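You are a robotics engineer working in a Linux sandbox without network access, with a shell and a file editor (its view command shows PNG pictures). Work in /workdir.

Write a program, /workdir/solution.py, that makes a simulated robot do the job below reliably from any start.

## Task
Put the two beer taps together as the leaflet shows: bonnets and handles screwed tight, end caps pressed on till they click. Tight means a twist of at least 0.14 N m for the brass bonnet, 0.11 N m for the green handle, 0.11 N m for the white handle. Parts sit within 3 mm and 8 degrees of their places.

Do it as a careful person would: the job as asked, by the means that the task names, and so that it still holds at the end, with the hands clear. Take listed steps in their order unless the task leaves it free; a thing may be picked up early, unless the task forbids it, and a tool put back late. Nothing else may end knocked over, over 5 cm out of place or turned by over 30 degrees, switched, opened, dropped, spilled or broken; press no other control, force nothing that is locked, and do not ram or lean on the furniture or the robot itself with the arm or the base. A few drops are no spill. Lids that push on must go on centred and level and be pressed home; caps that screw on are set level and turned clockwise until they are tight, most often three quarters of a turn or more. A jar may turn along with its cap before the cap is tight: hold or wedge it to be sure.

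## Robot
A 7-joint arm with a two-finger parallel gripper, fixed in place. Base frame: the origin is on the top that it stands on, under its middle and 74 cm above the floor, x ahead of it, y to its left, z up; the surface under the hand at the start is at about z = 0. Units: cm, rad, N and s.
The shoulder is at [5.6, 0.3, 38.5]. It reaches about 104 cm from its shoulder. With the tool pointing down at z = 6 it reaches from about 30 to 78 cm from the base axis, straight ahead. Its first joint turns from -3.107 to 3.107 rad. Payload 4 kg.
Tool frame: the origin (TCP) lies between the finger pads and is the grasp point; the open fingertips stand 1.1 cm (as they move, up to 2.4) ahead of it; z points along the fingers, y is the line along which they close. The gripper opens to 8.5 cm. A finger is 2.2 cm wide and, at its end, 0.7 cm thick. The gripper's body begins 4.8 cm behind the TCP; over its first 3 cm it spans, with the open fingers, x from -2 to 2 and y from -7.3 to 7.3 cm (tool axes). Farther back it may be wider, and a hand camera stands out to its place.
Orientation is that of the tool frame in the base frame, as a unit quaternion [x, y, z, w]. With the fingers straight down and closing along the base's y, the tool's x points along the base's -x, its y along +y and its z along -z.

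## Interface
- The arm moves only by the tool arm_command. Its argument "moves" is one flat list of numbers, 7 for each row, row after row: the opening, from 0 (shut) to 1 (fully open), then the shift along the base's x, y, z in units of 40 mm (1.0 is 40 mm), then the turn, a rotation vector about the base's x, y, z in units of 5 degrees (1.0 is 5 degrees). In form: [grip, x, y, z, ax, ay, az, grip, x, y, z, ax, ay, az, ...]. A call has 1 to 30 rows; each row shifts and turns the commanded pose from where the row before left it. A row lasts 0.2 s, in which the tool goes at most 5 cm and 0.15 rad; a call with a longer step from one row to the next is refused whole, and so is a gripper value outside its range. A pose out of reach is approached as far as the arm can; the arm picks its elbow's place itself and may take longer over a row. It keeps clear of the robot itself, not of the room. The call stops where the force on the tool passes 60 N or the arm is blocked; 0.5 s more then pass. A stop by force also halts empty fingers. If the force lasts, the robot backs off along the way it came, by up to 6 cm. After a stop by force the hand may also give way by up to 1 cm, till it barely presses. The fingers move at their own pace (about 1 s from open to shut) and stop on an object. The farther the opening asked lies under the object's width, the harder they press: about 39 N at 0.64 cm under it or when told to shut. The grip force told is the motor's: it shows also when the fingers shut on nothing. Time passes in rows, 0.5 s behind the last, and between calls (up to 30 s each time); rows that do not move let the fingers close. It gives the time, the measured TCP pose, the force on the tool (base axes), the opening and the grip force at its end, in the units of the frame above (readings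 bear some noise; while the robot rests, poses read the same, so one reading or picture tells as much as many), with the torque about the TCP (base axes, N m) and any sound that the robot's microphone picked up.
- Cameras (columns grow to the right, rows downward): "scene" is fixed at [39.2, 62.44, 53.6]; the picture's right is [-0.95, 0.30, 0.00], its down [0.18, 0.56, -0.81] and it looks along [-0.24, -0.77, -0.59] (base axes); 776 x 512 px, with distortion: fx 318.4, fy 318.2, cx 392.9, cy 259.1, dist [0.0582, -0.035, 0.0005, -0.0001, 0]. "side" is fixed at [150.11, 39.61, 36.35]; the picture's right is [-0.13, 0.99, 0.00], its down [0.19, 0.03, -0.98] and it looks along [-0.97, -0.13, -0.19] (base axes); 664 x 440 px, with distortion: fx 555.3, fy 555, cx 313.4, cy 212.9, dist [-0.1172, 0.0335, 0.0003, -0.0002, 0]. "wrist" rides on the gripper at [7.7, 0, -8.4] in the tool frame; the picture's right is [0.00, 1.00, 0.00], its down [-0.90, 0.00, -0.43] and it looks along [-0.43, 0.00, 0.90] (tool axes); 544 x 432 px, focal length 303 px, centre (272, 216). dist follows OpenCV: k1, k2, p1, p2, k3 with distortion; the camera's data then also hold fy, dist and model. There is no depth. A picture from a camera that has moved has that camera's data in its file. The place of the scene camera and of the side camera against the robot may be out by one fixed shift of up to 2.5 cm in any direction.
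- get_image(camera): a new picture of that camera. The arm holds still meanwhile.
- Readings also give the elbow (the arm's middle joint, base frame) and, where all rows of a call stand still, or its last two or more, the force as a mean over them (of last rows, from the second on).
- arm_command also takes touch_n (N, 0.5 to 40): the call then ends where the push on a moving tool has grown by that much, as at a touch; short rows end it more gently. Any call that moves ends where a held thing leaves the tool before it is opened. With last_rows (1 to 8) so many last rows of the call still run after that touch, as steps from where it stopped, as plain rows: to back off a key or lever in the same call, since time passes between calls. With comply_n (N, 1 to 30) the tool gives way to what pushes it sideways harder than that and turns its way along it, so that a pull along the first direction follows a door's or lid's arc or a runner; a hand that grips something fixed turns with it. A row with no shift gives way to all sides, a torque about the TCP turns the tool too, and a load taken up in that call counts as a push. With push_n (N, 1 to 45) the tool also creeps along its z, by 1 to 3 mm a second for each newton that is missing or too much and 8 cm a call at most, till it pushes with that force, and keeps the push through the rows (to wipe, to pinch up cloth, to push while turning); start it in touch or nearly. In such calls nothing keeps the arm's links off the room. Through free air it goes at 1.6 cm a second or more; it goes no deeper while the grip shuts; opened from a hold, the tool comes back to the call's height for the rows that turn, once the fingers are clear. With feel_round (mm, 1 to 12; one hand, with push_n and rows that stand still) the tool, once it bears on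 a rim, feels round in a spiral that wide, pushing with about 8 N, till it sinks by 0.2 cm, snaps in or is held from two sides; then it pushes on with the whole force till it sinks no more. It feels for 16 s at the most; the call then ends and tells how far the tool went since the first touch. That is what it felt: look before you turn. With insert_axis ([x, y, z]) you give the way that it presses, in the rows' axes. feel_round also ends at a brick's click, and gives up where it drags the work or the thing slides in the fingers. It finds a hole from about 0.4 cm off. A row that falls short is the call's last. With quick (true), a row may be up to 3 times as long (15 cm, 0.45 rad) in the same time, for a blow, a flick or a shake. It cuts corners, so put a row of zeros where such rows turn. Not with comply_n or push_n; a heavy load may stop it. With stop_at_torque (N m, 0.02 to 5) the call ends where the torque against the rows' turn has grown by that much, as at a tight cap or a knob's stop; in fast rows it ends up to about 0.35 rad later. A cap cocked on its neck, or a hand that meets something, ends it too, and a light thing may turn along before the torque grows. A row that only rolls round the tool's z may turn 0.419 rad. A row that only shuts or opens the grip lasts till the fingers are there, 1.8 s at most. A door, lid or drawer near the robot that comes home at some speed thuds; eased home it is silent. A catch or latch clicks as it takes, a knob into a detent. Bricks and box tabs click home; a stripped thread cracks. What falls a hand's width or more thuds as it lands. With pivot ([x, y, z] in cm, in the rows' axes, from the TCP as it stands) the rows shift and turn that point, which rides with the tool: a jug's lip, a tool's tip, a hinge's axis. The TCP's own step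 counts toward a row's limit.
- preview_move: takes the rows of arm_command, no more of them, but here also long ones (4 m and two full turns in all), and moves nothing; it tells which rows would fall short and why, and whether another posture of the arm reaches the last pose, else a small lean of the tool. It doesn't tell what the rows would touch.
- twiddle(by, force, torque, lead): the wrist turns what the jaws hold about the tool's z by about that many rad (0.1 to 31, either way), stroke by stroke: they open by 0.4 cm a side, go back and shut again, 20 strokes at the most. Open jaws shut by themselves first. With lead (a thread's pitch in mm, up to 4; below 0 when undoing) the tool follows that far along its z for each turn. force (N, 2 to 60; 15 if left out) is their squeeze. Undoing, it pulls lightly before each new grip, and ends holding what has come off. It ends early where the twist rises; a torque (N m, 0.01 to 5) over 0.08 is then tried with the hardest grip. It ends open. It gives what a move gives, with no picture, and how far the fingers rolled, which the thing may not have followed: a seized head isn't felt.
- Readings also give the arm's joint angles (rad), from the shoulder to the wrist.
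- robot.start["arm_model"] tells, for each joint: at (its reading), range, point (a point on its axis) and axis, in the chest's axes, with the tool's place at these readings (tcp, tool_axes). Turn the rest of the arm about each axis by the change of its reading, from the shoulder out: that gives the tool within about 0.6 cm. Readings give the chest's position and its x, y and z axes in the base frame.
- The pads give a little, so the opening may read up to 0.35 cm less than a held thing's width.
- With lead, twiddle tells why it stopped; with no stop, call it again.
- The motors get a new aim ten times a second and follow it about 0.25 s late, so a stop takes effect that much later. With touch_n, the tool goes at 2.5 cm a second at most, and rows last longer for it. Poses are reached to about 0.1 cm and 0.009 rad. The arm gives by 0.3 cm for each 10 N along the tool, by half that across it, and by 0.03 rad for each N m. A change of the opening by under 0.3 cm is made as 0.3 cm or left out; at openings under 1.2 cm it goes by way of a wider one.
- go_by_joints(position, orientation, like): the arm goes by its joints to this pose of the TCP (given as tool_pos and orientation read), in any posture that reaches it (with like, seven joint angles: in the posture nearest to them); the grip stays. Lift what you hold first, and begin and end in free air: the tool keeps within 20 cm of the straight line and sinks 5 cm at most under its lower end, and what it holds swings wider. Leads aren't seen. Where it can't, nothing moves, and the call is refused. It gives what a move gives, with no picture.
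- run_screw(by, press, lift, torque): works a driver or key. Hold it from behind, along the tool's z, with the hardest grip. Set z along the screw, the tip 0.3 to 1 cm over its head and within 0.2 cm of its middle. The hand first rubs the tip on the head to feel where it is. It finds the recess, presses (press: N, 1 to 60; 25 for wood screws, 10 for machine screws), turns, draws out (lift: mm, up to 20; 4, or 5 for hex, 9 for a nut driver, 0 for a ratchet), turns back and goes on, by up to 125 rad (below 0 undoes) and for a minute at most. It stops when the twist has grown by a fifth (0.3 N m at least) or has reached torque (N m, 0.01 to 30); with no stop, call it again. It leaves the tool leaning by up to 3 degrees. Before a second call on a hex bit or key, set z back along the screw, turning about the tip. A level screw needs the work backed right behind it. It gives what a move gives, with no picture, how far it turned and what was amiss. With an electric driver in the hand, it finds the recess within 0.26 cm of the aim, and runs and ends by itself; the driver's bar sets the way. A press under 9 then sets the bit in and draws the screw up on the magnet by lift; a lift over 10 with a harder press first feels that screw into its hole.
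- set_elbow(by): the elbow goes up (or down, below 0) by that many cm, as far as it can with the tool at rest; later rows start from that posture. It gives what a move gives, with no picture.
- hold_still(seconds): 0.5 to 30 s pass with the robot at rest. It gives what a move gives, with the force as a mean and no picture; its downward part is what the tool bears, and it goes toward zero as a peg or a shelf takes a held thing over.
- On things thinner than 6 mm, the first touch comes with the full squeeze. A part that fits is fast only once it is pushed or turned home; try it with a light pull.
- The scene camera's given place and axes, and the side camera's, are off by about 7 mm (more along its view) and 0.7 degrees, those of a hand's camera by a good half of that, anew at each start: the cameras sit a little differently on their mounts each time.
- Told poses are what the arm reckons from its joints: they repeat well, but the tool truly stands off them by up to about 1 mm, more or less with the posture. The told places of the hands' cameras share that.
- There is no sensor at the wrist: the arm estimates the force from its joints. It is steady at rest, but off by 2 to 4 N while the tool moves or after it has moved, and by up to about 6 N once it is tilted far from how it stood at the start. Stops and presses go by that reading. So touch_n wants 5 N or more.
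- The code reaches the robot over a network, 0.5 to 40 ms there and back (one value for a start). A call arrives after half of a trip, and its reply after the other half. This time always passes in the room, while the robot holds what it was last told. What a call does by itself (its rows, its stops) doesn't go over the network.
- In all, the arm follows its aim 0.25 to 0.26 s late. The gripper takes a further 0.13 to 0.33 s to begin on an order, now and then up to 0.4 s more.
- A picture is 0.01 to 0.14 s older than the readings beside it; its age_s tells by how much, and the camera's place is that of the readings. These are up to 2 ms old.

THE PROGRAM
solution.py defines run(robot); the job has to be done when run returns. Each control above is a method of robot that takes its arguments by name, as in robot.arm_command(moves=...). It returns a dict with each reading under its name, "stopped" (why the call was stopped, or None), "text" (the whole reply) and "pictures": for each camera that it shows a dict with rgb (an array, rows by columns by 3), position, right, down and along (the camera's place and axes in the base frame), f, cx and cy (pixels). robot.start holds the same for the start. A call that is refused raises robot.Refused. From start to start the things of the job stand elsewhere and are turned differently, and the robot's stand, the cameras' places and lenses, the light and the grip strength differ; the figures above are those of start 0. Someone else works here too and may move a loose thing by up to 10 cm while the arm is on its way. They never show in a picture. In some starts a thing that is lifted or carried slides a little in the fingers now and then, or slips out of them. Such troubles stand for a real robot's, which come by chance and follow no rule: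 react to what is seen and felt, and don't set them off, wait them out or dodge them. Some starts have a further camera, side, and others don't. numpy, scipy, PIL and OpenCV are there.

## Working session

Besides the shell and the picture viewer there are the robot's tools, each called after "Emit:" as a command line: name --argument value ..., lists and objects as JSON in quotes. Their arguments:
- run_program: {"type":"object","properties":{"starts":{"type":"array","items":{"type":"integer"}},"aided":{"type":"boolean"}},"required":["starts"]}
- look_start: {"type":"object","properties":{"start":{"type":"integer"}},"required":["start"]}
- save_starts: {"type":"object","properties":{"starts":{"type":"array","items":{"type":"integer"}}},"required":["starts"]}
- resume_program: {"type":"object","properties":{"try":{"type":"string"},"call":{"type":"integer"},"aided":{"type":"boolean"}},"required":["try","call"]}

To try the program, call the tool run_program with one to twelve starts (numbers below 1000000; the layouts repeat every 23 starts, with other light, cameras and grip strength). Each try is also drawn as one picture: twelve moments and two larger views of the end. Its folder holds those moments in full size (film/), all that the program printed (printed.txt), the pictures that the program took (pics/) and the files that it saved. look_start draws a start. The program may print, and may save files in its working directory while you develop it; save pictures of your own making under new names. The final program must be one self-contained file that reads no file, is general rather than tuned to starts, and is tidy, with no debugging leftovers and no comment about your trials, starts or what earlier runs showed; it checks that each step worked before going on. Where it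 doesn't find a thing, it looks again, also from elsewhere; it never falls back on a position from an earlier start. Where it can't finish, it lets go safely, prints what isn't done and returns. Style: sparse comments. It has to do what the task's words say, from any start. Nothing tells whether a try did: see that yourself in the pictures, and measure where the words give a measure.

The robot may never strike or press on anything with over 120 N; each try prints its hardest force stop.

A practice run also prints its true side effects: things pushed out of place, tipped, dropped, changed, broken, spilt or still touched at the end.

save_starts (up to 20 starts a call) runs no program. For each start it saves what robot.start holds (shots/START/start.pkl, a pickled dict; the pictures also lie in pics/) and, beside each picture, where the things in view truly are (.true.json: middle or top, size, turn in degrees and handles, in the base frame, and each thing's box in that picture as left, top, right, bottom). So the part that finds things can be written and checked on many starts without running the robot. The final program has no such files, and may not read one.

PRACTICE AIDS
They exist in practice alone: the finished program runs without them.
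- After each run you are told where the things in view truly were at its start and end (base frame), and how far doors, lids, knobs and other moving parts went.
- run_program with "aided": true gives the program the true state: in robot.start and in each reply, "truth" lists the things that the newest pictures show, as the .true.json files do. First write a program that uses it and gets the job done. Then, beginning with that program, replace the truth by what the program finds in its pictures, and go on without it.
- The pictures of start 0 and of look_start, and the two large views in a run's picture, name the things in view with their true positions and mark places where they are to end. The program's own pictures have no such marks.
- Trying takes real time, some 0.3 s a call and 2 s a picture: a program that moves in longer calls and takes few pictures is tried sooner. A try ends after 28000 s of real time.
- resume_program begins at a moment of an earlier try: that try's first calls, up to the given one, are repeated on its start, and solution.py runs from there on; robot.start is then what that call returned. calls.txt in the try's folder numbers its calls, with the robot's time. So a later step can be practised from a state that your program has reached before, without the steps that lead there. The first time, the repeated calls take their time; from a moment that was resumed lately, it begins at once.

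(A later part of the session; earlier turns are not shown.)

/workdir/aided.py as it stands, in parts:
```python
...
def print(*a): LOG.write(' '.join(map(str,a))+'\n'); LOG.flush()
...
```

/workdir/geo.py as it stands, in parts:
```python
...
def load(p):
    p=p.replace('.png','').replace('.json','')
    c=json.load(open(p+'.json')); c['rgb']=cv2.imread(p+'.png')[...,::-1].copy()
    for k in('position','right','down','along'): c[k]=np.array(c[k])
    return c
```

Emit:
run_program --starts '[35,36,37,38,39,40,41,42,43,44,45]' --aided true

```text
start 35: the program ran to its end; ended at 1024 s after 471 calls; force stops 0; side effects: none; picture: runs/042_start35/film.png
truly, at the start (base frame, cm): tap tower middle [49.4, 8.2, 11.2], turned 44.0 degrees; drip pan middle [30.9, -16.4, 2.1], turned 28.0 degrees; drip grid middle [25.1, -5.3, 3.1], turned 28.0 degrees; rubber seal middle [66.7, 18.3, 1.4], turned 44.0 degrees; friction ring middle [73.9, 25.3, 1.4], turned 44.0 degrees; steel collar middle [62.9, 22.3, 1.7], turned 44.0 degrees; rubber seal middle [70.3, 21.8, 1.4], turned 44.0 degrees; friction ring middle [77.5, 28.7, 1.4], turned 44.0 degrees; steel collar middle [66.5, 25.8, 1.7], turned 44.0 degrees; brass bonnet middle [60.2, 28.7, 2.4], turned 44.0 degrees; green handle middle [62.5, 40.7, 5.1], turned 44.0 degrees; orange end cap middle [70.1, 29.2, 1.9], turned 44.0 degrees; brass bonnet middle [67.4, 35.6, 2.4], turned 44.0 degrees; white handle middle [55.3, 33.7, 5.1], turned 44.0 degrees; blue end cap middle [73.7, 32.7, 1.9], turned 44.0 degrees
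truly, at the end (base frame, cm): tap tower middle [49.4, 8.2, 11.2], turned 44.0 degrees; drip pan middle [53.6, 4.0, 2.3], turned 44.0 degrees; drip grid middle [53.6, 4.0, 3.8], turned 44.0 degrees; rubber seal middle [46.2, 4.3, 18.1], turned 97.0 degrees; friction ring middle [46.2, 4.3, 18.9], turned 68.0 degrees; steel collar middle [46.2, 4.3, 20.5], turned 67.0 degrees; rubber seal middle [53.4, 11.3, 18.1], turned 94.0 degrees; friction ring middle [53.3, 11.3, 18.9], turned 67.0 degrees; steel collar middle [53.3, 11.2, 20.5], turned 65.0 degrees; brass bonnet middle [46.2, 4.3, 18.4], turned 47.0 degrees; green handle middle [46.2, 4.3, 25.3], turned 55.0 degrees; orange end cap middle [46.2, 4.3, 29.6], turned 64.0 degrees; brass bonnet middle [53.3, 11.3, 18.4], turned 46.0 degrees; white handle middle [53.3, 11.3, 25.3], turned 56.0 degrees; blue end cap middle [53.4, 11.3, 29.8], turned 63.0 degrees

start 36: the program ran to its end; ended at 1061 s after 485 calls; force stops 0; side effects: none; picture: runs/042_start36/film.png
truly, at the start (base frame, cm): tap tower middle [50.6, 8.9, 11.2], turned 58.0 degrees; drip pan middle [32.4, -14.5, 2.1], turned 40.0 degrees; drip grid middle [24.2, -5.0, 3.1], turned 40.0 degrees; rubber seal middle [67.5, 18.0, 1.4], turned 45.0 degrees; friction ring middle [74.6, 25.1, 1.4], turned 45.0 degrees; steel collar middle [63.6, 21.9, 1.7], turned 45.0 degrees; rubber seal middle [71.1, 21.6, 1.4], turned 45.0 degrees; friction ring middle [78.1, 28.6, 1.4], turned 45.0 degrees; steel collar middle [67.2, 25.5, 1.7], turned 45.0 degrees; brass bonnet middle [60.8, 28.3, 2.4], turned 45.0 degrees; green handle middle [62.9, 40.3, 5.1], turned 45.0 degrees; orange end cap middle [70.7, 29.0, 1.9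], turned 45.0 degrees; brass bonnet middle [67.9, 35.4, 2.4], turned 45.0 degrees; white handle middle [55.9, 33.2, 5.1], turned 45.0 degrees; blue end cap middle [74.2, 32.5, 1.9], turned 45.0 degrees; orange t-shirt middle [27.9, 31.3, 1.3], its own corners (two of the hem, then the upper outer ends) [[16.6, 32.6, 2.5], [26.8, 42.9, 2.4], [23.3, 29.7, 1.0], [30.1, 34.7, 0.5]], the middle of its top edge [34.3, 25.0, 0.6], 22% lying open
truly, at the end (base frame, cm): tap tower middle [50.6, 8.9, 11.2], turned 58.0 degrees; drip pan middle [55.5, 5.8, 2.3], turned 58.0 degrees; drip grid middle [55.4, 5.9, 3.8], turned 58.0 degrees; rubber seal middle [48.4, 4.4, 18.1], turned 66.0 degrees; friction ring middle [48.4, 4.5, 18.9], turned 98.0 degrees; steel collar middle [48.4, 4.4, 20.5], turned 83.0 degrees; rubber seal middle [53.7, 12.9, 18.1], turned 110.0 degrees; friction ring middle [53.6, 12.9, 18.9], turned 82.0 degrees; steel collar middle [53.6, 12.9, 20.5], turned 81.0 degrees; brass bonnet middle [48.4, 4.4, 18.4], turned 94.0 degrees; green handle middle [48.4, 4.4, 25.3], turned 73.0 degrees; orange end cap middle [48.4, 4.4, 29.6], turned 80.0 degrees; brass bonnet middle [53.6, 12.9, 18.4], turned 59.0 degrees; white handle middle [53.6, 12.9, 25.3], turned 71.0 degrees; blue end cap middle [53.6, 12.9, 29.6], turned 78.0 degrees

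start 37: the program ran to its end; ended at 1025 s after 462 calls; force stops 0; side effects: none; picture: runs/042_start37/film.png
truly, at the start (base frame, cm): tap tower middle [48.8, 11.2, 11.2], turned 35.0 degrees; drip pan middle [35.9, -15.2, 2.1], turned 52.0 degrees; drip grid middle [26.1, -7.4, 3.1], turned 52.0 degrees; rubber seal middle [67.1, 18.3, 1.4], turned 43.0 degrees; friction ring middle [74.3, 25.2, 1.4], turned 43.0 degrees; steel collar middle [63.3, 22.3, 1.7], turned 43.0 degrees; rubber seal middle [70.7, 21.7, 1.4], turned 43.0 degrees; friction ring middle [78.0, 28.6, 1.4], turned 43.0 degrees; steel collar middle [66.9, 25.7, 1.7], turned 43.0 degrees; brass bonnet middle [60.7, 28.8, 2.4], turned 43.0 degrees; green handle middle [63.2, 40.7, 5.1], turned 43.0 degrees; orange end cap middle [70.6, 29.2, 1.9], turned 43.0 degrees; brass bonnet middle [68.0, 35.6, 2.4], turned 43.0 degrees; white handle middle [55.9, 33.9, 5.1], turned 43.0 degrees; blue end cap middle [74.2, 32.6, 1.9], turned 43.0 degrees; drip tray board middle [30.8, -11.2, 1.1], turned 52.0 degrees
truly, at the end (base frame, cm): tap tower middle [48.8, 11.1, 11.2], turned 35.0 degrees; drip pan middle [52.1, 6.3, 2.3], turned 35.0 degrees; drip grid middle [52.1, 6.2, 3.8], turned 36.0 degrees; rubber seal middle [45.0, 7.9, 18.1], turned 36.0 degrees; friction ring middle [45.0, 7.8, 18.9], turned 59.0 degrees; steel collar middle [45.0, 7.9, 20.5], turned 57.0 degrees; rubber seal middle [53.2, 13.5, 18.1], turned 85.0 degrees; friction ring middle [53.2, 13.6, 18.9], turned 56.0 degrees; steel collar middle [53.2, 13.6, 20.5], turned 55.0 degrees; brass bonnet middle [45.0, 7.8, 18.4], turned 39.0 degrees; green handle middle [45.0, 7.8, 25.3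], turned 45.0 degrees; orange end cap middle [45.0, 7.8, 29.6], turned 53.0 degrees; brass bonnet middle [53.2, 13.5, 18.4], turned 37.0 degrees; white handle middle [53.2, 13.5, 25.3], turned 46.0 degrees; blue end cap middle [53.2, 13.5, 29.6], turned 52.0 degrees

start 38: the program ran to its end; ended at 1007 s after 453 calls; force stops 0; side effects: none; picture: runs/042_start38/film.png
truly, at the start (base frame, cm): tap tower middle [44.8, 10.0, 11.2], turned 45.0 degrees; drip pan middle [32.0, -10.7, 2.1], turned 45.0 degrees; drip grid middle [23.1, -1.9, 3.1], turned 45.0 degrees; rubber seal middle [67.5, 18.0, 1.4], turned 45.0 degrees; friction ring middle [74.6, 25.1, 1.4], turned 45.0 degrees; steel collar middle [63.6, 21.9, 1.7], turned 45.0 degrees; rubber seal middle [71.1, 21.6, 1.4], turned 45.0 degrees; friction ring middle [78.1, 28.6, 1.4], turned 45.0 degrees; steel collar middle [67.2, 25.5, 1.7], turned 45.0 degrees; brass bonnet middle [60.8, 28.3, 2.4], turned 45.0 degrees; green handle middle [62.9, 40.3, 5.1], turned 45.0 degrees; orange end cap middle [70.7, 29.0, 1.9], turned 45.0 degrees; brass bonnet middle [67.9, 35.4, 2.4], turned 45.0 degrees; white handle middle [55.9, 33.2, 5.1], turned 45.0 degrees; blue end cap middle [74.2, 32.5, 1.9], turned 45.0 degrees; orange t-shirt middle [27.9, 31.3, 1.3], its own corners (two of the hem, then the upper outer ends) [[16.6, 32.6, 2.5], [26.8, 42.9, 2.4], [23.3, 29.7, 1.0], [30.1, 34.7, 0.5]], the middle of its top edge [34.3, 25.0, 0.6], 22% lying open
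truly, at the end (base frame, cm): tap tower middle [44.8, 10.0, 11.2], turned 45.0 degrees; drip pan middle [49.0, 5.9, 2.3], turned 45.0 degrees; drip grid middle [48.9, 6.0, 3.8], turned 45.0 degrees; rubber seal middle [41.7, 6.1, 18.1], turned 49.0 degrees; friction ring middle [41.6, 6.0, 18.9], turned 73.0 degrees; steel collar middle [41.7, 6.1, 20.5], turned 81.0 degrees; rubber seal middle [48.7, 13.2, 18.1], turned 99.0 degrees; friction ring middle [48.7, 13.2, 18.9], turned 69.0 degrees; steel collar middle [48.6, 13.2, 20.5], turned 68.0 degrees; brass bonnet middle [41.6, 6.1, 18.4], turned 85.0 degrees; green handle middle [41.6, 6.1, 25.3], turned 58.0 degrees; orange end cap middle [41.6, 6.1, 29.6], turned 66.0 degrees; brass bonnet middle [48.7, 13.2, 18.4], turned 49.0 degrees; white handle middle [48.7, 13.2, 25.3], turned 57.0 degrees; blue end cap middle [48.7, 13.2, 29.6], turned 64.0 degrees

start 39: the program ran to its end; ended at 1070 s after 487 calls; force stops 0; side effects: none; picture: runs/042_start39/film.png
truly, at the start (base frame, cm): tap tower middle [46.5, 11.4, 11.2], turned 54.0 degrees; drip pan middle [33.3, -12.5, 2.1], turned 49.0 degrees; drip grid middle [23.8, -4.3, 3.1], turned 49.0 degrees; rubber seal middle [67.5, 18.1, 1.4], turned 45.0 degrees; friction ring middle [74.6, 25.1, 1.4], turned 45.0 degrees; steel collar middle [63.6, 21.9, 1.7], turned 45.0 degrees; rubber seal middle [71.1, 21.6, 1.4], turned 45.0 degrees; friction ring middle [78.1, 28.7, 1.4], turned 45.0 degrees; steel collar middle [67.2, 25.5, 1.7], turned 45.0 degrees; brass bonnet middle [60.8, 28.3, 2.4], turned 45.0 degrees; green handle middle [62.9, 40.3, 5.1], turned 45.0 degrees; orange end cap middle [70.7, 29.0, 1.9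], turned 45.0 degrees; brass bonnet middle [67.9, 35.4, 2.4], turned 45.0 degrees; white handle middle [55.8, 33.3, 5.1], turned 45.0 degrees; blue end cap middle [74.2, 32.6, 1.9], turned 45.0 degrees; orange t-shirt middle [27.9, 31.3, 1.3], its own corners (two of the hem, then the upper outer ends) [[16.6, 32.6, 2.5], [26.8, 42.9, 2.4], [23.3, 29.7, 1.0], [30.0, 34.8, 0.5]], the middle of its top edge [34.3, 25.0, 0.6], 22% lying open
truly, at the end (base frame, cm): tap tower middle [46.5, 11.3, 11.2], turned 54.0 degrees; drip pan middle [51.2, 7.9, 2.3], turned 54.0 degrees; drip grid middle [51.1, 8.0, 3.8], turned 54.0 degrees; rubber seal middle [43.9, 7.0, 18.1], turned 58.0 degrees; friction ring middle [43.9, 7.0, 18.9], turned 79.0 degrees; steel collar middle [43.9, 7.0, 20.5], turned 79.0 degrees; rubber seal middle [49.9, 15.1, 18.1], turned 58.0 degrees; friction ring middle [49.8, 15.1, 18.9], turned 86.0 degrees; steel collar middle [49.8, 15.1, 20.5], turned 77.0 degrees; brass bonnet middle [43.9, 7.0, 18.4], turned 90.0 degrees; green handle middle [43.9, 7.0, 25.3], turned 66.0 degrees; orange end cap middle [43.9, 7.0, 29.6], turned 76.0 degrees; brass bonnet middle [49.8, 15.1, 18.4], turned 58.0 degrees; white handle middle [49.8, 15.1, 25.3], turned 68.0 degrees; blue end cap middle [49.8, 15.1, 29.6], turned 73.0 degrees
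truly, parts that move: left curtain slides from 0 (shut) to 806 (open) mm: 644.6 at the start, 644.6 to 644.6 on the way, 644.6 at the end

start 40: the program ran to its end; ended at 1051 s after 454 calls; force stops 0; side effects: none; picture: runs/042_start40/film.png
truly, at the start (base frame, cm): tap tower middle [48.5, 11.1, 11.2], turned 34.0 degrees; drip pan middle [33.3, -12.0, 2.1], turned 44.0 degrees; drip grid middle [24.6, -3.0, 3.1], turned 44.0 degrees; rubber seal middle [67.5, 18.1, 1.4], turned 45.0 degrees; friction ring middle [74.6, 25.1, 1.4], turned 45.0 degrees; steel collar middle [63.6, 21.9, 1.7], turned 45.0 degrees; rubber seal middle [71.1, 21.6, 1.4], turned 45.0 degrees; friction ring middle [78.1, 28.7, 1.4], turned 45.0 degrees; steel collar middle [67.2, 25.5, 1.7], turned 45.0 degrees; brass bonnet middle [60.8, 28.3, 2.4], turned 45.0 degrees; green handle middle [62.9, 40.3, 5.1], turned 45.0 degrees; orange end cap middle [70.7, 29.0, 1.9], turned 45.0 degrees; brass bonnet middle [67.9, 35.4, 2.4], turned 45.0 degrees; white handle middle [55.8, 33.3, 5.1], turned 45.0 degrees; blue end cap middle [74.2, 32.6, 1.9], turned 45.0 degrees; orange t-shirt middle [27.9, 31.3, 1.3], its own corners (two of the hem, then the upper outer ends) [[16.6, 32.6, 2.5], [26.8, 42.9, 2.4], [23.3, 29.7, 1.0], [30.0, 34.8, 0.5]], the middle of its top edge [34.3, 25.0, 0.6], 22% lying open
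truly, at the end (base frame, cm): tap tower middle [48.5, 11.1, 11.2], turned 34.0 degrees; drip pan middle [51.7, 6.2, 2.3], turned 34.0 degrees; drip grid middle [51.7, 6.4, 3.8], turned 34.0 degrees; rubber seal middle [44.7, 7.9, 18.1], turned 43.0 degrees; friction ring middle [44.6, 7.9, 18.9], turned 69.0 degrees; steel collar middle [44.6, 7.8, 20.5], turned 68.0 degrees; rubber seal middle [53.0, 13.5, 18.1], turned 42.0 degrees; friction ring middle [52.9, 13.4, 18.9], turned 58.0 degrees; steel collar middle [52.9, 13.5, 20.5], turned 60.0 degrees; brass bonnet middle [44.6, 7.9, 18.4], turned 70.0 degrees; green handle middle [44.6, 7.9, 25.3], turned 48.0 degrees; orange end cap middle [44.6, 7.9, 29.6], turned 55.0 degrees; brass bonnet middle [52.9, 13.4, 18.4], turned 34.0 degrees; white handle middle [52.9, 13.4, 25.3], turned 49.0 degrees; blue end cap middle [52.9, 13.4, 29.6], turned 52.0 degrees
truly, parts that move: left curtain slides from 0 (shut) to 806 (open) mm: 644.6 at the start, 644.6 to 644.6 on the way, 644.6 at the end

start 41: the program ran to its end; ended at 1050 s after 481 calls; force stops 0; side effects: none; picture: runs/042_start41/film.png
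truly, at the start (base frame, cm): tap tower middle [49.3, 11.0, 11.2], turned 49.0 degrees; drip pan middle [30.6, -16.6, 2.1], turned 33.0 degrees; drip grid middle [23.8, -6.1, 3.1], turned 33.0 degrees; rubber seal middle [66.9, 18.5, 1.4], turned 45.0 degrees; friction ring middle [74.0, 25.6, 1.4], turned 45.0 degrees; steel collar middle [63.0, 22.4, 1.7], turned 45.0 degrees; rubber seal middle [70.4, 22.1, 1.4], turned 45.0 degrees; friction ring middle [77.5, 29.2, 1.4], turned 45.0 degrees; steel collar middle [66.5, 26.0, 1.7], turned 45.0 degrees; brass bonnet middle [60.2, 28.8, 2.4], turned 45.0 degrees; green handle middle [62.3, 40.8, 5.1], turned 45.0 degrees; orange end cap middle [70.1, 29.5, 1.9], turned 45.0 degrees; brass bonnet middle [67.2, 35.9, 2.4], turned 45.0 degrees; white handle middle [55.2, 33.7, 5.1], turned 45.0 degrees; blue end cap middle [73.6, 33.1, 1.9], turned 45.0 degrees; tap parts board middle [65.1, 30.9, 1.1], turned 45.0 degrees
truly, at the end (base frame, cm): tap tower middle [49.3, 11.0, 11.2], turned 49.0 degrees; drip pan middle [53.8, 7.2, 2.3], turned 49.0 degrees; drip grid middle [53.6, 7.2, 3.8], turned 49.0 degrees; rubber seal middle [46.5, 6.9, 18.1], turned 109.0 degrees; friction ring middle [46.4, 7.0, 18.9], turned 73.0 degrees; steel collar middle [46.4, 7.0, 20.5], turned 73.0 degrees; rubber seal middle [53.1, 14.5, 18.1], turned 101.0 degrees; friction ring middle [53.0, 14.5, 18.9], turned 72.0 degrees; steel collar middle [53.0, 14.5, 20.5], turned 72.0 degrees; brass bonnet middle [46.4, 6.9, 18.4], turned 86.0 degrees; green handle middle [46.4, 6.9, 25.3], turned 61.0 degrees; orange end cap middle [46.4, 6.9, 29.6], turned 70.0 degrees; brass bonnet middle [53.0, 14.5, 18.4], turned 48.0 degrees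; white handle middle [53.0, 14.5, 25.3], turned 64.0 degrees; blue end cap middle [53.0, 14.5, 29.6], turned 68.0 degrees

start 42: the program ran to its end; ended at 997 s after 455 calls; force stops 0; side effects: none; picture: runs/042_start42/film.png
truly, at the start (base frame, cm): tap tower middle [50.1, 9.4, 11.2], turned 47.0 degrees; drip pan middle [33.8, -10.6, 2.1], turned 43.0 degrees; drip grid middle [25.3, -1.4, 3.1], turned 43.0 degrees; rubber seal middle [66.9, 18.5, 1.4], turned 45.0 degrees; friction ring middle [74.0, 25.6, 1.4], turned 45.0 degrees; steel collar middle [63.0, 22.4, 1.7], turned 45.0 degrees; rubber seal middle [70.4, 22.1, 1.4], turned 45.0 degrees; friction ring middle [77.5, 29.1, 1.4], turned 45.0 degrees; steel collar middle [66.5, 26.0, 1.7], turned 45.0 degrees; brass bonnet middle [60.2, 28.8, 2.4], turned 45.0 degrees; green handle middle [62.3, 40.8, 5.1], turned 45.0 degrees; orange end cap middle [70.1, 29.5, 1.9], turned 45.0 degrees; brass bonnet middle [67.3, 35.9, 2.4], turned 45.0 degrees; white handle middle [55.2, 33.8, 5.1], turned 45.0 degrees; blue end cap middle [73.6, 33.0, 1.9], turned 45.0 degrees; orange t-shirt middle [27.9, 31.3, 1.3], its own corners (two of the hem, then the upper outer ends) [[16.6, 32.6, 2.5], [26.8, 42.9, 2.4], [23.3, 29.7, 1.0], [30.0, 34.8, 0.5]], the middle of its top edge [34.3, 25.0, 0.6], 22% lying open
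truly, at the end (base frame, cm): tap tower middle [50.1, 9.4, 11.2], turned 47.0 degrees; drip pan middle [54.3, 5.4, 2.3], turned 48.0 degrees; drip grid middle [54.3, 5.4, 3.8], turned 48.0 degrees; rubber seal middle [47.1, 5.3, 18.1], turned 101.0 degrees; friction ring middle [47.1, 5.4, 18.9], turned 72.0 degrees; steel collar middle [47.1, 5.4, 20.5], turned 71.0 degrees; rubber seal middle [53.9, 12.7, 18.1], turned 98.0 degrees; friction ring middle [53.8, 12.7, 18.9], turned 71.0 degrees; steel collar middle [53.9, 12.7, 20.5], turned 69.0 degrees; brass bonnet middle [47.1, 5.4, 18.4], turned 51.0 degrees; green handle middle [47.1, 5.4, 25.3], turned 57.0 degrees; orange end cap middle [47.1, 5.4, 29.6], turned 68.0 degrees; brass bonnet middle [53.8, 12.7, 18.4], turned 50.0 degrees; white handle middle [53.8, 12.7, 25.3], turned 60.0 degrees; blue end cap middle [53.8, 12.7, 29.6], turned 67.0 degrees

start 43: the program ran to its end; ended at 1003 s after 440 calls; force stops 0; side effects: none; picture: runs/042_start43/film.png
truly, at the start (base frame, cm): tap tower middle [48.0, 8.8, 11.2], turned 52.0 degrees; drip pan middle [31.2, -15.2, 2.1], turned 39.0 degrees; drip grid middle [23.3, -5.5, 3.1], turned 39.0 degrees; rubber seal middle [67.5, 18.1, 1.4], turned 45.0 degrees; friction ring middle [74.6, 25.1, 1.4], turned 45.0 degrees; steel collar middle [63.6, 21.9, 1.7], turned 45.0 degrees; rubber seal middle [71.1, 21.6, 1.4], turned 45.0 degrees; friction ring middle [78.1, 28.7, 1.4], turned 45.0 degrees; steel collar middle [67.2, 25.5, 1.7], turned 45.0 degrees; brass bonnet middle [60.8, 28.3, 2.4], turned 45.0 degrees; green handle middle [62.9, 40.3, 5.1], turned 45.0 degrees; orange end cap middle [70.7, 29.0, 1.9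], turned 45.0 degrees; brass bonnet middle [67.9, 35.4, 2.4], turned 45.0 degrees; white handle middle [55.8, 33.3, 5.1], turned 45.0 degrees; blue end cap middle [74.2, 32.6, 1.9], turned 45.0 degrees
truly, at the end (base frame, cm): tap tower middle [48.0, 8.8, 11.2], turned 52.0 degrees; drip pan middle [52.6, 5.1, 2.3], turned 52.0 degrees; drip grid middle [52.6, 5.1, 3.8], turned 53.0 degrees; rubber seal middle [45.4, 4.5, 18.1], turned 59.0 degrees; friction ring middle [45.3, 4.6, 18.9], turned 77.0 degrees; steel collar middle [45.3, 4.6, 20.5], turned 77.0 degrees; rubber seal middle [51.5, 12.5, 18.1], turned 104.0 degrees; friction ring middle [51.4, 12.5, 18.9], turned 76.0 degrees; steel collar middle [51.5, 12.5, 20.5], turned 75.0 degrees; brass bonnet middle [45.3, 4.6, 18.4], turned 90.0 degrees; green handle middle [45.3, 4.6, 25.3], turned 65.0 degrees; orange end cap middle [45.3, 4.6, 29.6], turned 73.0 degrees; brass bonnet middle [51.4, 12.5, 18.4], turned 55.0 degrees; white handle middle [51.4, 12.5, 25.3], turned 65.0 degrees; blue end cap middle [51.4, 12.5, 29.6], turned 71.0 degrees

start 44: the program ran to its end; ended at 1026 s after 472 calls; force stops 0; side effects: none; picture: runs/042_start44/film.png
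truly, at the start (base frame, cm): tap tower middle [48.6, 9.0, 11.2], turned 47.0 degrees; drip pan middle [34.7, -10.8, 2.1], turned 46.0 degrees; drip grid middle [25.7, -2.1, 3.1], turned 46.0 degrees; rubber seal middle [65.9, 19.1, 1.4], turned 41.0 degrees; friction ring middle [73.4, 25.7, 1.4], turned 41.0 degrees; steel collar middle [62.3, 23.3, 1.7], turned 41.0 degrees; rubber seal middle [69.6, 22.4, 1.4], turned 41.0 degrees; friction ring middle [77.2, 29.0, 1.4], turned 41.0 degrees; steel collar middle [66.0, 26.6, 1.7], turned 41.0 degrees; brass bonnet middle [59.9, 29.8, 2.4], turned 41.0 degrees; green handle middle [62.8, 41.7, 5.1], turned 41.0 degrees; orange end cap middle [69.8, 29.9, 1.9], turned 41.0 degrees; brass bonnet middle [67.4, 36.4, 2.4], turned 41.0 degrees; white handle middle [55.2, 35.1, 5.1], turned 41.0 degrees; blue end cap middle [73.5, 33.2, 1.9], turned 41.0 degrees
truly, at the end (base frame, cm): tap tower middle [48.6, 8.9, 11.2], turned 46.0 degrees; drip pan middle [52.8, 4.9, 2.3], turned 46.0 degrees; drip grid middle [52.6, 5.0, 3.8], turned 46.0 degrees; rubber seal middle [45.6, 4.9, 18.1], turned 46.0 degrees; friction ring middle [45.5, 4.9, 18.9], turned 67.0 degrees; steel collar middle [45.5, 4.9, 20.5], turned 65.0 degrees; rubber seal middle [52.5, 12.2, 18.1], turned 94.0 degrees; friction ring middle [52.4, 12.2, 18.9], turned 65.0 degrees; steel collar middle [52.4, 12.3, 20.5], turned 64.0 degrees; brass bonnet middle [45.5, 5.0, 18.4], turned 47.0 degrees; green handle middle [45.5, 5.0, 25.3], turned 54.0 degrees; orange end cap middle [45.5, 5.0, 29.6], turned 62.0 degrees; brass bonnet middle [52.4, 12.2, 18.4], turned 44.0 degrees; white handle middle [52.4, 12.2, 25.3], turned 56.0 degrees;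 blue end cap middle [52.4, 12.2, 29.6], turned 61.0 degrees

start 45: the program ran to its end; ended at 1103 s after 525 calls; force stops 0; side effects: none; picture: runs/042_start45/film.png
truly, at the start (base frame, cm): tap tower middle [49.8, 10.5, 11.2], turned 49.0 degrees; drip pan middle [34.0, -9.7, 2.1], turned 44.0 degrees; drip grid middle [25.3, -0.7, 3.1], turned 44.0 degrees; rubber seal middle [66.3, 18.7, 1.4], turned 42.0 degrees; friction ring middle [73.7, 25.4, 1.4], turned 42.0 degrees; steel collar middle [62.6, 22.7, 1.7], turned 42.0 degrees; rubber seal middle [70.0, 22.0, 1.4], turned 42.0 degrees; friction ring middle [77.4, 28.7, 1.4], turned 42.0 degrees; steel collar middle [66.3, 26.1, 1.7], turned 42.0 degrees; brass bonnet middle [60.1, 29.2, 2.4], turned 42.0 degrees; green handle middle [62.8, 41.1, 5.1], turned 42.0 degrees; orange end cap middle [70.0, 29.5, 1.9], turned 42.0 degrees; brass bonnet middle [67.5, 36.0, 2.4], turned 42.0 degrees; white handle middle [55.4, 34.4, 5.1], turned 42.0 degrees; blue end cap middle [73.7, 32.8, 1.9], turned 42.0 degrees; drip tray board middle [29.5, -5.0, 1.1], turned 44.0 degrees
truly, at the end (base frame, cm): tap tower middle [49.8, 10.5, 11.2], turned 49.0 degrees; drip pan middle [54.2, 6.6, 2.3], turned 49.0 degrees; drip grid middle [54.2, 6.7, 3.8], turned 49.0 degrees; rubber seal middle [46.9, 6.4, 18.1], turned 49.0 degrees; friction ring middle [47.0, 6.4, 18.9], turned 71.0 degrees; steel collar middle [46.9, 6.4, 20.5], turned 70.0 degrees; rubber seal middle [53.6, 13.9, 18.1], turned 98.0 degrees; friction ring middle [53.5, 13.9, 18.9], turned 87.0 degrees; steel collar middle [53.5, 13.9, 20.5], turned 67.0 degrees; brass bonnet middle [46.9, 6.4, 18.4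], turned 48.0 degrees; green handle middle [46.9, 6.4, 25.3], turned 57.0 degrees; orange end cap middle [46.9, 6.4, 29.6], turned 66.0 degrees; brass bonnet middle [53.5, 13.9, 18.4], turned 52.0 degrees; white handle middle [53.5, 13.9, 25.3], turned 57.0 degrees; blue end cap middle [53.5, 13.9, 29.6], turned 80.0 degrees
```

```bash
cd /workdir && for s in 35 36 37 38 39 40 41 42 43 44 45; do echo "--- $s: $(cat runs/042_start$s/printed.txt | head -3)"; grep "!!\|search\|turn_over\|inspect" runs/042_start$s/log.txt | cut -c1-200; echo "survey $(grep -c 'survey ->' runs/042_start$s/log.txt) grasp_tray $(grep -c 'grasp_tray ->' runs/042_start$s/log.txt) feel_top $(grep -c 'feel_top ->' runs/042_start$s/log.txt) snaps $(grep -c 'snap' runs/042_start$s/log.txt)"; done
```

```text
--- 35: 
survey 1 grasp_tray 4 feel_top 12 snaps 2
--- 36: 
survey 1 grasp_tray 4 feel_top 12 snaps 2
--- 37: 
survey 1 grasp_tray 3 feel_top 12 snaps 2
--- 38: 
survey 1 grasp_tray 3 feel_top 12 snaps 2
--- 39: 
survey 2 grasp_tray 3 feel_top 12 snaps 2
--- 40: 
survey 1 grasp_tray 3 feel_top 12 snaps 2
--- 41: 
    !! carry Slipped it slipped out of the fingers TRUE [66.9, 18.6, 1.4] y51.0 t0 rel [ 0.03 -0.09  7.  ] j[ 1.1 -0.1]
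  !! thread Slipped it slipped out of the fingers TRUE [66.9, 18.6, 1.4] y51.0 t0 rel [ 0.03 -0.09  7.  ] j[ 1.1 -0.1]
    inspect -> ([66.86 18.46  0.9 ] [0. 0. 1.])  TRUE [66.9, 18.6, 1.4] y51.0 t0 rel [ 0.01 -0.12 14.61] j[0.9 0.2]
survey 1 grasp_tray 3 feel_top 12 snaps 2
--- 42: 
survey 1 grasp_tray 3 feel_top 12 snaps 2
--- 43: 
survey 1 grasp_tray 2 feel_top 12 snaps 2
--- 44: 
survey 1 grasp_tray 4 feel_top 12 snaps 2
--- 45: 
    !! carry Slipped it slipped out of the fingers TRUE [70.4, 27.6, 1.9] y113.0 t0 rel [ 5.51  1.39 34.36] j[ 0.6 -0. ]
  !! thread Slipped it slipped out of the fingers TRUE [70.4, 27.6, 1.9] y113.0 t0 rel [ 5.51  1.39 34.36] j[ 0.6 -0. ]
    inspect -> None  TRUE [70.4, 27.6, 1.9] y113.0 t0 rel [-2.63  5.18 17.45] j[ 1.  -0.3]
      inspect -> ([70.39 27.55  0.95] [0. 0. 1.])  TRUE [70.4, 27.6, 1.9] y113.0 t0 rel [ 0.31 -0.36 14.29] j[ 0.8 -0.1]
    search -> ([70.39 27.55  0.95] [0. 0. 1.])  TRUE [70.4, 27.6, 1.9] y113.0 t0 rel [ 0.31 -0.36 14.29] j[ 0.8 -0.1]
survey 1 grasp_tray 3 feel_top 12 snaps 2
```

View /workdir/runs/042_start45/film.png

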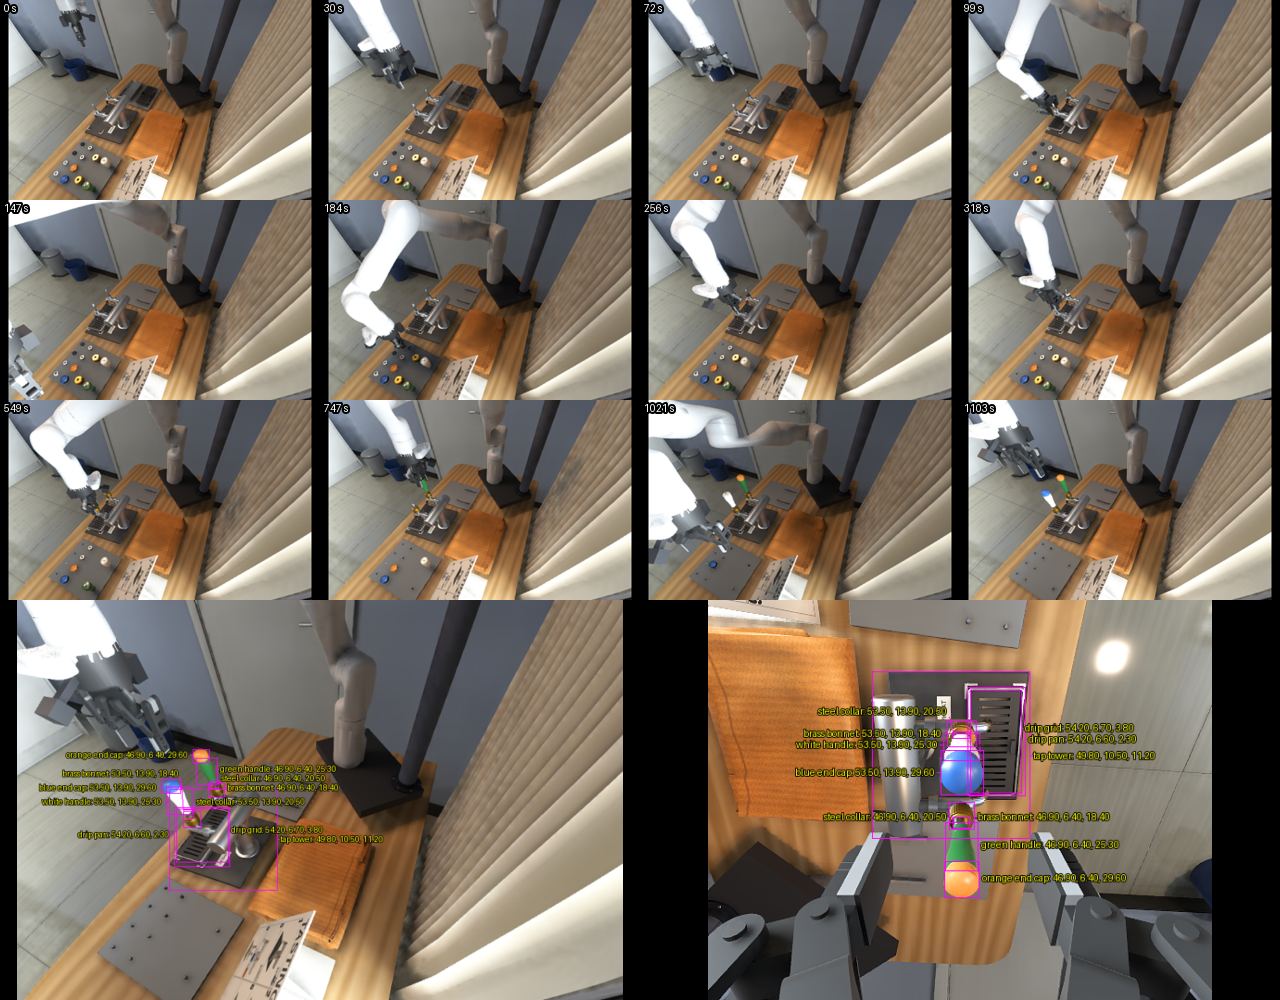

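```bash
cd /workdir && grep -n "survey ->" runs/042_start39/log.txt | cut -c1-200; n=$(grep -n "survey ->" runs/042_start39/log.txt | tail -1 | cut -d: -f1); sed -n "$((n-22)),$((n+22))p" runs/042_start39/log.txt | cut -c1-190; ls runs/042_start39 | head -20
```

```text
7:survey -> None (P(46.36 11.39 54.4) P(65.56 30.56 45.3) P(28.35 -8.27 49.1) [ 0.08  0.01  1.41  0.03 -0.51 -0.14  0.  ]) 
413:    survey -> None (P(46.40 11.32 54.2) P(65.51 30.47 45.3) P(65.87 30.83 45.3) [ 0.08  0.01  1.41  0.03 -0.51 -0.14  0.  ]) TRUE [47.9, 10.2, 38.9] y-97.0 t8 rel [-0.06  0.02  1.66] j[0.4 1. ]
== blue cap call 425 t 981.9
      best_grasp -> ([73.45 32.44  8.4 ] (205.69 -8))  TRUE [74.2, 32.6, 1.9] y45.0 t0 rel [38.59 10.03 33.38] j[0.2 0.1]
      fit_shape -> ([74.14 32.57  1.  ] 1.54)  cpu 0.0
        #430 arm {'touch_n': 10} [74.02 32.44  4.44] F [-0.3, 3.3, 0.5] gap 4.41    
        #431 arm {'touch_n': 10} [74.06 32.49  3.82] F [-0.2, 4.0, 1.9] gap 4.41    
        #432 arm {'touch_n': 10} [74.05 32.63  3.56] F [-0.3, 2.2, 0.1] gap 4.41    
      take -> None  TRUE [74.2, 32.6, 1.9] y45.0 t0 rel [-0.02  0.05  1.64] j[1.4 0.1]
    pick -> True  TRUE [74.2, 32.6, 1.9] y45.0 t0 rel [-0.02  0.05  1.64] j[1.4 0.1]
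  fetch -> None  TRUE [74.2, 32.6, 1.9] y45.0 t0 rel [-0.02  0.05  1.64] j[1.4 0.1]
    carry -> None  TRUE [49.7, 15.1, 32.4] y74.0 t0 rel [-0.11  0.06  1.6 ] j[0.3 0. ]
      fit_shape -> ([49.67 15.18 31.43] 1.55)  cpu 0.0
    look_at_held -> view hold [-0.2   0.    2.57] foot 31.43 TRUE [49.7, 15.1, 32.4] y74.0 t0 rel [-0.11  0.06  1.6 ] j[0.3 0. ]
      fit_plates -> ({P(46.09 11.58 54.3)} [ 0.08  0.01  1.41  0.03 -0.51 -0.14  0.  ] {5})  cpu 0.0
    in_place -> False  TRUE [49.7, 15.1, 32.4] y74.0 t0 rel [-0.11  0.06  1.6 ] j[0.3 0. ]
        find_plate -> (P(64.14 31.57 585.0) 0.52)  cpu 0.7
        find_plate -> (P(65.56 30.15 45.0) 0.73)  cpu 0.7
        find_plate -> (P(65.56 30.15 45.0) 0.69)  cpu 0.7
        find_plate -> (P(46.23 11.19 54.0) 0.61)  cpu 0.7
        find_plate -> (P(65.56 30.15 45.0) 0.73)  cpu 0.7
        find_plate -> (P(65.56 30.15 45.0) 0.69)  cpu 0.7
      find_plates -> ((view view view view view view) {P(46.23 11.19 54.0) P(65.56 30.15 45.0) P(65.56 30.15 45.0)})  TRUE [25.6, -28.1, 38.3] y-36.0 t4 rel [-0.06  0.    1.76] j[-0.1  0.6]
      fit_plates -> ({P(46.40 11.32 54.2) P(65.51 30.47 45.3) P(65.87 30.83 45.3)} [ 0.08  0.01  1.41  0.03 -0.51 -0.14  0.  ] {511 567 439})  cpu 0.4
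    survey -> None (P(46.40 11.32 54.2) P(65.51 30.47 45.3) P(65.87 30.83 45.3) [ 0.08  0.01  1.41  0.03 -0.51 -0.14  0.  ]) TRUE [47.9, 10.2, 38.9] y-97.0 t8 rel [-0.06  0.02  1.66] j[0.4 1
      fit_shape -> ([49.79 15.15 31.55] 1.53)  cpu 0.0
    look_at_held -> view hold [-0.22  0.    2.59] foot 31.55 TRUE [49.8, 15.1, 32.5] y73.0 t0 rel [-0.11  0.05  1.64] j[0.3 0.3]
      #470 arm {'touch_n': 10} [50.6  14.38 33.25] F [-1.5, 4.6, 1.8] gap 3.01    
      #471 arm {'touch_n': 10} [50.65 14.29 32.85] F [-0.2, 4.1, -0.4] gap 3.01    
      #472 arm {'touch_n': 6} [50.66 14.28 31.97] F [0.0, 2.6, -0.2] gap 3.01   stopped in row 6: the force on the tool changed by as much as was aske 
    feel_foot -> True hold [-0.22 -0.    2.57] foot 30.94 TRUE [49.9, 15.0, 31.9] y73.0 t0 rel [-0.13  0.01  1.61] j[0.4 0.3]
      fit_shape -> ([49.9  15.08 30.94] 1.52)  cpu 0.0
    look_at_held -> view hold [-0.2  -0.    2.57] foot 30.94 TRUE [49.9, 15.0, 31.9] y73.0 t0 rel [-0.13  0.01  1.61] j[0.4 0.3]
    #475 arm {'touch_n': 10} [49.84 14.95 32.79] F [-0.6, 3.9, 2.5] gap 3.01    
    #476 arm {'touch_n': 10} [49.65 14.9  32.48] F [-1.6, 3.1, 0.3] gap 3.01    
    #477 arm {'touch_n': 7} [49.81 14.97 31.41] F [1.9, 3.7, 1.3] gap 3.01   stopped in row 7: the force on the tool changed by as much as was aske 
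  thread -> None hold [-0.2  -0.    2.57] foot 28.84 TRUE [49.9, 15.1, 29.8] y73.0 t0 rel [-0.07  0.    1.62] j[0.4 0.3]
    #478 arm {'push_n': 16} [49.82 14.99 31.38] F [-2.9, 3.1, 15.1] gap 3.01    
  drive -> True hold [-0.2  -0.    2.57] foot 28.81 TRUE [49.9, 15.1, 29.7] y74.0 t0 rel [-0.11  0.    1.68] j[0.4 0.3]
    #482 arm {'touch_n': 16} [49.87 15.01 32.97] F [2.2, 3.4, 1.1] gap 0.0  HEARD snap stopped in row 5: the force on the tool changed by as much as was aske 
    click -> None  TRUE [49.8, 15.1, 29.6] y73.0 t0 rel [ 0.04 -0.1   3.37] j[0.4 0.3]
  feel_top -> 30.58  TRUE [49.8, 15.1, 29.6] y73.0 t0 rel [ 0.17 -0.11  7.44] j[0.4 0.3]
assemble -> None  TRUE [49.8, 15.1, 29.6] y73.0 t0 rel [ 0.17 -0.11  7.44] j[0.4 0.3]
  #487 arm {'touch_n': 15} [49.8  15.01 40.65] F [-0.8, 4.3, -1.3] gap 5.95    
let_go -> None  TRUE [49.8, 15.1, 29.6] y73.0 t0 rel [ 0.14 -0.09 11.05] j[0.4 0.3]
calls.txt
film
film.png
log.txt
meta.pkl
pics
printed.txt
solution.py
```

```bash
cd /workdir && n=$(grep -n "== blue cap" runs/042_start35/log.txt | cut -d: -f1); sed -n "$n,\$p" runs/042_start35/log.txt | cut -c1-200 | tail -28; for s in 35 36 37 38 39 40 41 42 43 44 45; do grep "twi" runs/042_start$s/log.txt | cut -c1-170 | head -4; done | head -16
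```

```text
        #448 arm {'touch_n': 10} [73.58 32.71  3.86] F [-2.6, -1.0, 0.2] gap 4.4    
        #449 arm {'touch_n': 10} [73.63 32.64  3.54] F [-1.8, -2.9, 0.9] gap 4.4    
      take -> None  TRUE [73.7, 32.7, 1.9] y44.0 t0 rel [-0.16 -0.03  1.65] j[1.4 0. ]
    pick -> True  TRUE [73.7, 32.7, 1.9] y44.0 t0 rel [-0.16 -0.03  1.65] j[1.4 0. ]
  fetch -> None  TRUE [73.7, 32.7, 1.9] y44.0 t0 rel [-0.16 -0.03  1.65] j[1.4 0. ]
    carry -> None  TRUE [53.3, 11.3, 32.6] y63.0 t0 rel [-0.19  0.01  1.62] j[ 0.4 -0.1]
      fit_shape -> ([53.36 11.34 31.66] 1.65)  cpu 0.0
    look_at_held -> view hold [-0.26  0.    2.56] foot 31.66 TRUE [53.3, 11.3, 32.6] y63.0 t0 rel [-0.19  0.01  1.62] j[ 0.4 -0.1]
      fit_plates -> ({P(49.48 8.28 44.3)} [-0.05 -0.12  0.27  0.04 -0.24 -0.    0.  ] {46})  cpu 0.0
    in_place -> True  TRUE [53.3, 11.3, 32.6] y63.0 t0 rel [-0.19  0.01  1.62] j[ 0.4 -0.1]
      #454 arm {'touch_n': 10} [54.06 10.51 33.34] F [-1.5, -0.6, 2.4] gap 3.0    
      #455 arm {'touch_n': 10} [53.97 10.48 32.87] F [-1.8, 0.1, 1.9] gap 3.0    
      #456 arm {'touch_n': 6} [53.96 10.53 31.99] F [-2.6, -0.9, 0.6] gap 3.0   stopped in row 7: the force on the tool changed by as much as was aske 
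    feel_foot -> True hold [-0.26  0.    2.58] foot 30.90 TRUE [53.2, 11.4, 31.8] y63.0 t0 rel [-0.21 -0.01  1.68] j[ 0.4 -0.1]
      fit_shape -> ([53.25 11.4  30.9 ] 1.67)  cpu 0.0
    look_at_held -> view hold [-0.31  0.    2.57] foot 30.90 TRUE [53.2, 11.4, 31.8] y63.0 t0 rel [-0.21 -0.01  1.68] j[ 0.4 -0.1]
    #459 arm {'touch_n': 10} [53.24 11.34 32.79] F [-1.5, 0.3, 0.1] gap 3.0    
    #460 arm {'touch_n': 10} [53.35 11.35 32.47] F [-2.1, 0.6, 1.8] gap 3.0    
    #461 arm {'touch_n': 7} [53.34 11.29 31.4 ] F [-2.2, -1.1, 0.9] gap 3.0   stopped in row 7: the force on the tool changed by as much as was aske 
  thread -> None hold [-0.31  0.    2.57] foot 28.81 TRUE [53.4, 11.3, 29.8] y63.0 t0 rel [-0.18  0.04  1.59] j[ 0.4 -0.1]
    #462 arm {'push_n': 16} [53.36 11.28 31.37] F [-4.6, -1.6, 15.2] gap 3.0    
  drive -> True hold [-0.31  0.    2.57] foot 28.78 TRUE [53.4, 11.3, 29.7] y63.0 t0 rel [-0.21  0.01  1.66] j[ 0.4 -0.1]
    #466 arm {'touch_n': 16} [53.27 11.33 33.06] F [0.3, -1.4, 0.8] gap 0.0  HEARD snap stopped in row 4: the force on the tool changed by as much as was aske 
    click -> None  TRUE [53.4, 11.3, 29.8] y63.0 t0 rel [0.11 0.11 3.26] j[ 0.5 -0. ]
  feel_top -> 30.67  TRUE [53.4, 11.3, 29.8] y63.0 t0 rel [0.19 0.16 7.23] j[ 0.5 -0. ]
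assemble -> None  TRUE [53.4, 11.3, 29.8] y63.0 t0 rel [0.19 0.16 7.23] j[ 0.5 -0. ]
  #471 arm {'touch_n': 15} [53.22 11.32 40.5 ] F [-1.4, 0.2, 1.4] gap 5.88    
let_go -> None  TRUE [53.4, 11.3, 29.8] y63.0 t0 rel [ 0.21  0.13 10.7 ] j[ 0.4 -0.1]
      #270 twi {} [46.21  4.25 20.13] F [-0.9, -0.6, 3.0] gap 4.37 17.104   
      #271 twi {} [46.19  4.31 20.14] F [-0.8, -1.5, 1.1] gap 4.29 1.658  the twist at the wrist rose to the torque asked for 
      #298 twi {} [53.32 11.34 20.26] F [0.3, -1.3, 0.2] gap 4.37 16.755   
      #299 twi {} [53.32 11.38 20.25] F [0.6, -1.7, -1.3] gap 4.29 1.658  the twist at the wrist rose to the torque asked for 
      #281 twi {} [48.42  4.38 20.17] F [-0.4, 0.7, -1.9] gap 4.4 17.279   
      #282 twi {} [48.39  4.43 20.09] F [-1.3, 1.1, -1.2] gap 4.4 1.239  the twist at the wrist rose to the torque asked for 
      #310 twi {} [53.59 12.92 20.25] F [0.4, 1.2, -0.2] gap 4.4 16.93   
      #311 twi {} [53.64 12.87 20.22] F [-1.5, 0.5, -1.9] gap 4.29 1.658  the twist at the wrist rose to the torque asked for 
      #259 twi {} [45.    7.84 20.08] F [-1.3, 1.3, -1.0] gap 4.28 16.755   
      #260 twi {} [44.93  7.89 20.04] F [-1.5, 0.5, -0.8] gap 4.28 2.059  the twist at the wrist rose to the torque asked for 
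      #288 twi {} [53.16 13.6  20.24] F [-0.8, -0.4, -1.4] gap 4.36 16.406   
      #289 twi {} [53.13 13.72 20.26] F [0.2, -0.4, -1.8] gap 4.28 2.077  the twist at the wrist rose to the torque asked for 
      #252 twi {} [41.57  6.1  20.1 ] F [0.6, -0.1, 1.6] gap 4.36 17.104   
      #253 twi {} [41.6   6.07 20.09] F [1.0, 1.6, 3.0] gap 4.28 1.641  the twist at the wrist rose to the torque asked for 
      #281 twi {} [48.63 13.19 20.15] F [-0.7, 0.7, 2.0] gap 4.36 16.755   
      #282 twi {} [48.66 13.22 20.08] F [-0.8, -2.1, 0.9] gap 4.28 2.059  the twist at the wrist rose to the torque asked for 
```

```bash
cd /workdir && for d in runs/042_start* runs/037_start*; do echo -n "$d: "; grep -B1 "in_place ->" $d/log.txt | grep fit_plates | sed 's/.*{\([0-9]*\)}.*/\1/' | tr '\n' ' '; echo; done; cat ds.py | head -60; python3 - <<'E'
import pickle
m=pickle.load(open('/workdir/runs/042_start39/meta.pkl','rb'))
for i,x in enumerate(m):
    if 'blue' in x['tag']: print(i,x['tag'],x['call'])
E
ls runs/042_start39/pics | tail -30
```

```text
runs/042_start35: 131 129 126 131 30 52 32 48 29 50 30 52 33 52 33 46 
runs/042_start36: 110 106 129 118 29 53 32 50 28 52 33 53 31 54 33 47 
runs/042_start37: 137 138 129 28 55 32 49 30 52 28 54 30 63 33 48 
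runs/042_start38: 124 129 117 30 52 32 49 30 51 30 52 31 54 35 47 
runs/042_start39: 132 129 125 29 59 32 49 29 53 30 58 30 64 32 5 
runs/042_start40: 148 147 147 29 52 31 49 30 51 30 52 34 52 34 47 
runs/042_start41: 125 126 128 29 52 32 49 30 51 31 53 34 52 35 48 
runs/042_start42: 137 135 135 29 54 32 49 29 50 33 53 31 53 34 49 
runs/042_start43: 137 138 29 52 31 49 29 51 30 53 31 53 35 47 
runs/042_start44: 105 139 123 119 30 52 33 47 30 49 32 50 33 50 35 45 
runs/042_start45: 128 127 127 29 51 32 48 29 52 29 51 34 51 37 418 499 52 
runs/037_start23: 127 108 124 29 51 32 48 30 51 29 51 33 51 36 47 
runs/037_start24: 124 135 141 128 29 52 31 49 29 51 31 52 32 53 36 49 
runs/037_start25: 103 98 64 85 29 41 31 41 29 48 29 46 32 53 34 47 
runs/037_start26: 98 125 122 31 51 31 48 30 50 32 49 34 52 31 348 402 53 
runs/037_start27: 135 115 30 53 32 49 30 51 33 53 33 53 34 47 
runs/037_start28: 127 135 126 30 51 33 48 30 50 33 51 31 54 34 46 
runs/037_start29: 129 138 138 30 53 32 50 30 53 30 54 32 53 37 48 
runs/037_start30: 126 126 29 51 32 48 29 50 29 50 32 51 35 46 
runs/037_start31: 125 125 132 30 53 32 48 30 51 34 53 32 53 35 47 
runs/037_start32: 126 120 29 52 31 49 29 51 31 52 33 54 35 47 
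runs/037_start33: 116 126 126 29 52 32 48 29 408 467 49 30 51 32 51 36 45 
runs/037_start34: 106 115 116 115 114 124 17 25 375 393 461 36 25 30 21 40 24 34 19 39 34 40 
import glob,pickle,cv2,numpy as np,os
def shots(key):
    run,st=str(key).split('.'); d=f'/workdir/runs/{int(run):03d}_start{st}'
    m=pickle.load(open(d+'/meta.pkl','rb')); f=[x for x in sorted(glob.glob(d+'/pics/*_wrist.png'),key=lambda x:int(os.path.basename(x).split('_')[0])) if '/000_' not in x]
    f=f[-len(m):] if len(f)>len(m) else f
    assert len(f)==len(m),(len(f),len(m))
    for a,b in zip(m,f): a['file']=b; a['run']=key
    return m
if __name__=='__main__':
    import sys,re
    from mont import mont
    # ds.py cols scale x,y,w,h|- regex runs...
    m=[s for r in sys.argv[5:] for s in shots(r) if re.search(sys.argv[4],s['tag'])]
    x,y,w,h=map(int,sys.argv[3].split(',')) if sys.argv[3]!='-' else (0,0,544,432)
    cv2.imwrite('v/a.png',mont([cv2.imread(s['file'])[y:y+h,x:x+w] for s in m],int(sys.argv[1]),float(sys.argv[2]),[f"{s['run']} {s['tag']}" for s in m])); print(len(m))
61 assemble/fetch/pick blue cap 429
62 assemble/thread/look_at_held blue cap 436
63 assemble/thread/survey/find_plates blue cap 441
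64 assemble/thread/survey/find_plates blue cap 443
65 assemble/thread/survey/find_plates blue cap 445
66 assemble/thread/survey/find_plates blue cap 450
67 assemble/thread/survey/find_plates blue cap 452
68 assemble/thread/survey/find_plates blue cap 454
69 assemble/thread/survey/find_plates blue cap 456
70 assemble/thread/survey blue cap 458
71 assemble/thread/survey blue cap 460
72 assemble/thread/survey blue cap 462
73 assemble/thread/survey blue cap 464
74 assemble/thread/look_at_held blue cap 469
75 assemble/thread/look_at_held blue cap 474
477_wrist.json
477_wrist.png
484_wrist.json
484_wrist.png
489_wrist.json
489_wrist.png
491_wrist.json
491_wrist.png
494_wrist.json
494_wrist.png
499_wrist.json
499_wrist.png
501_wrist.json
501_wrist.png
503_wrist.json
503_wrist.png
505_wrist.json
505_wrist.png
507_wrist.json
507_wrist.png
509_wrist.json
509_wrist.png
511_wrist.json
511_wrist.png
513_wrist.json
513_wrist.png
518_wrist.json
518_wrist.png
523_wrist.json
523_wrist.png
```

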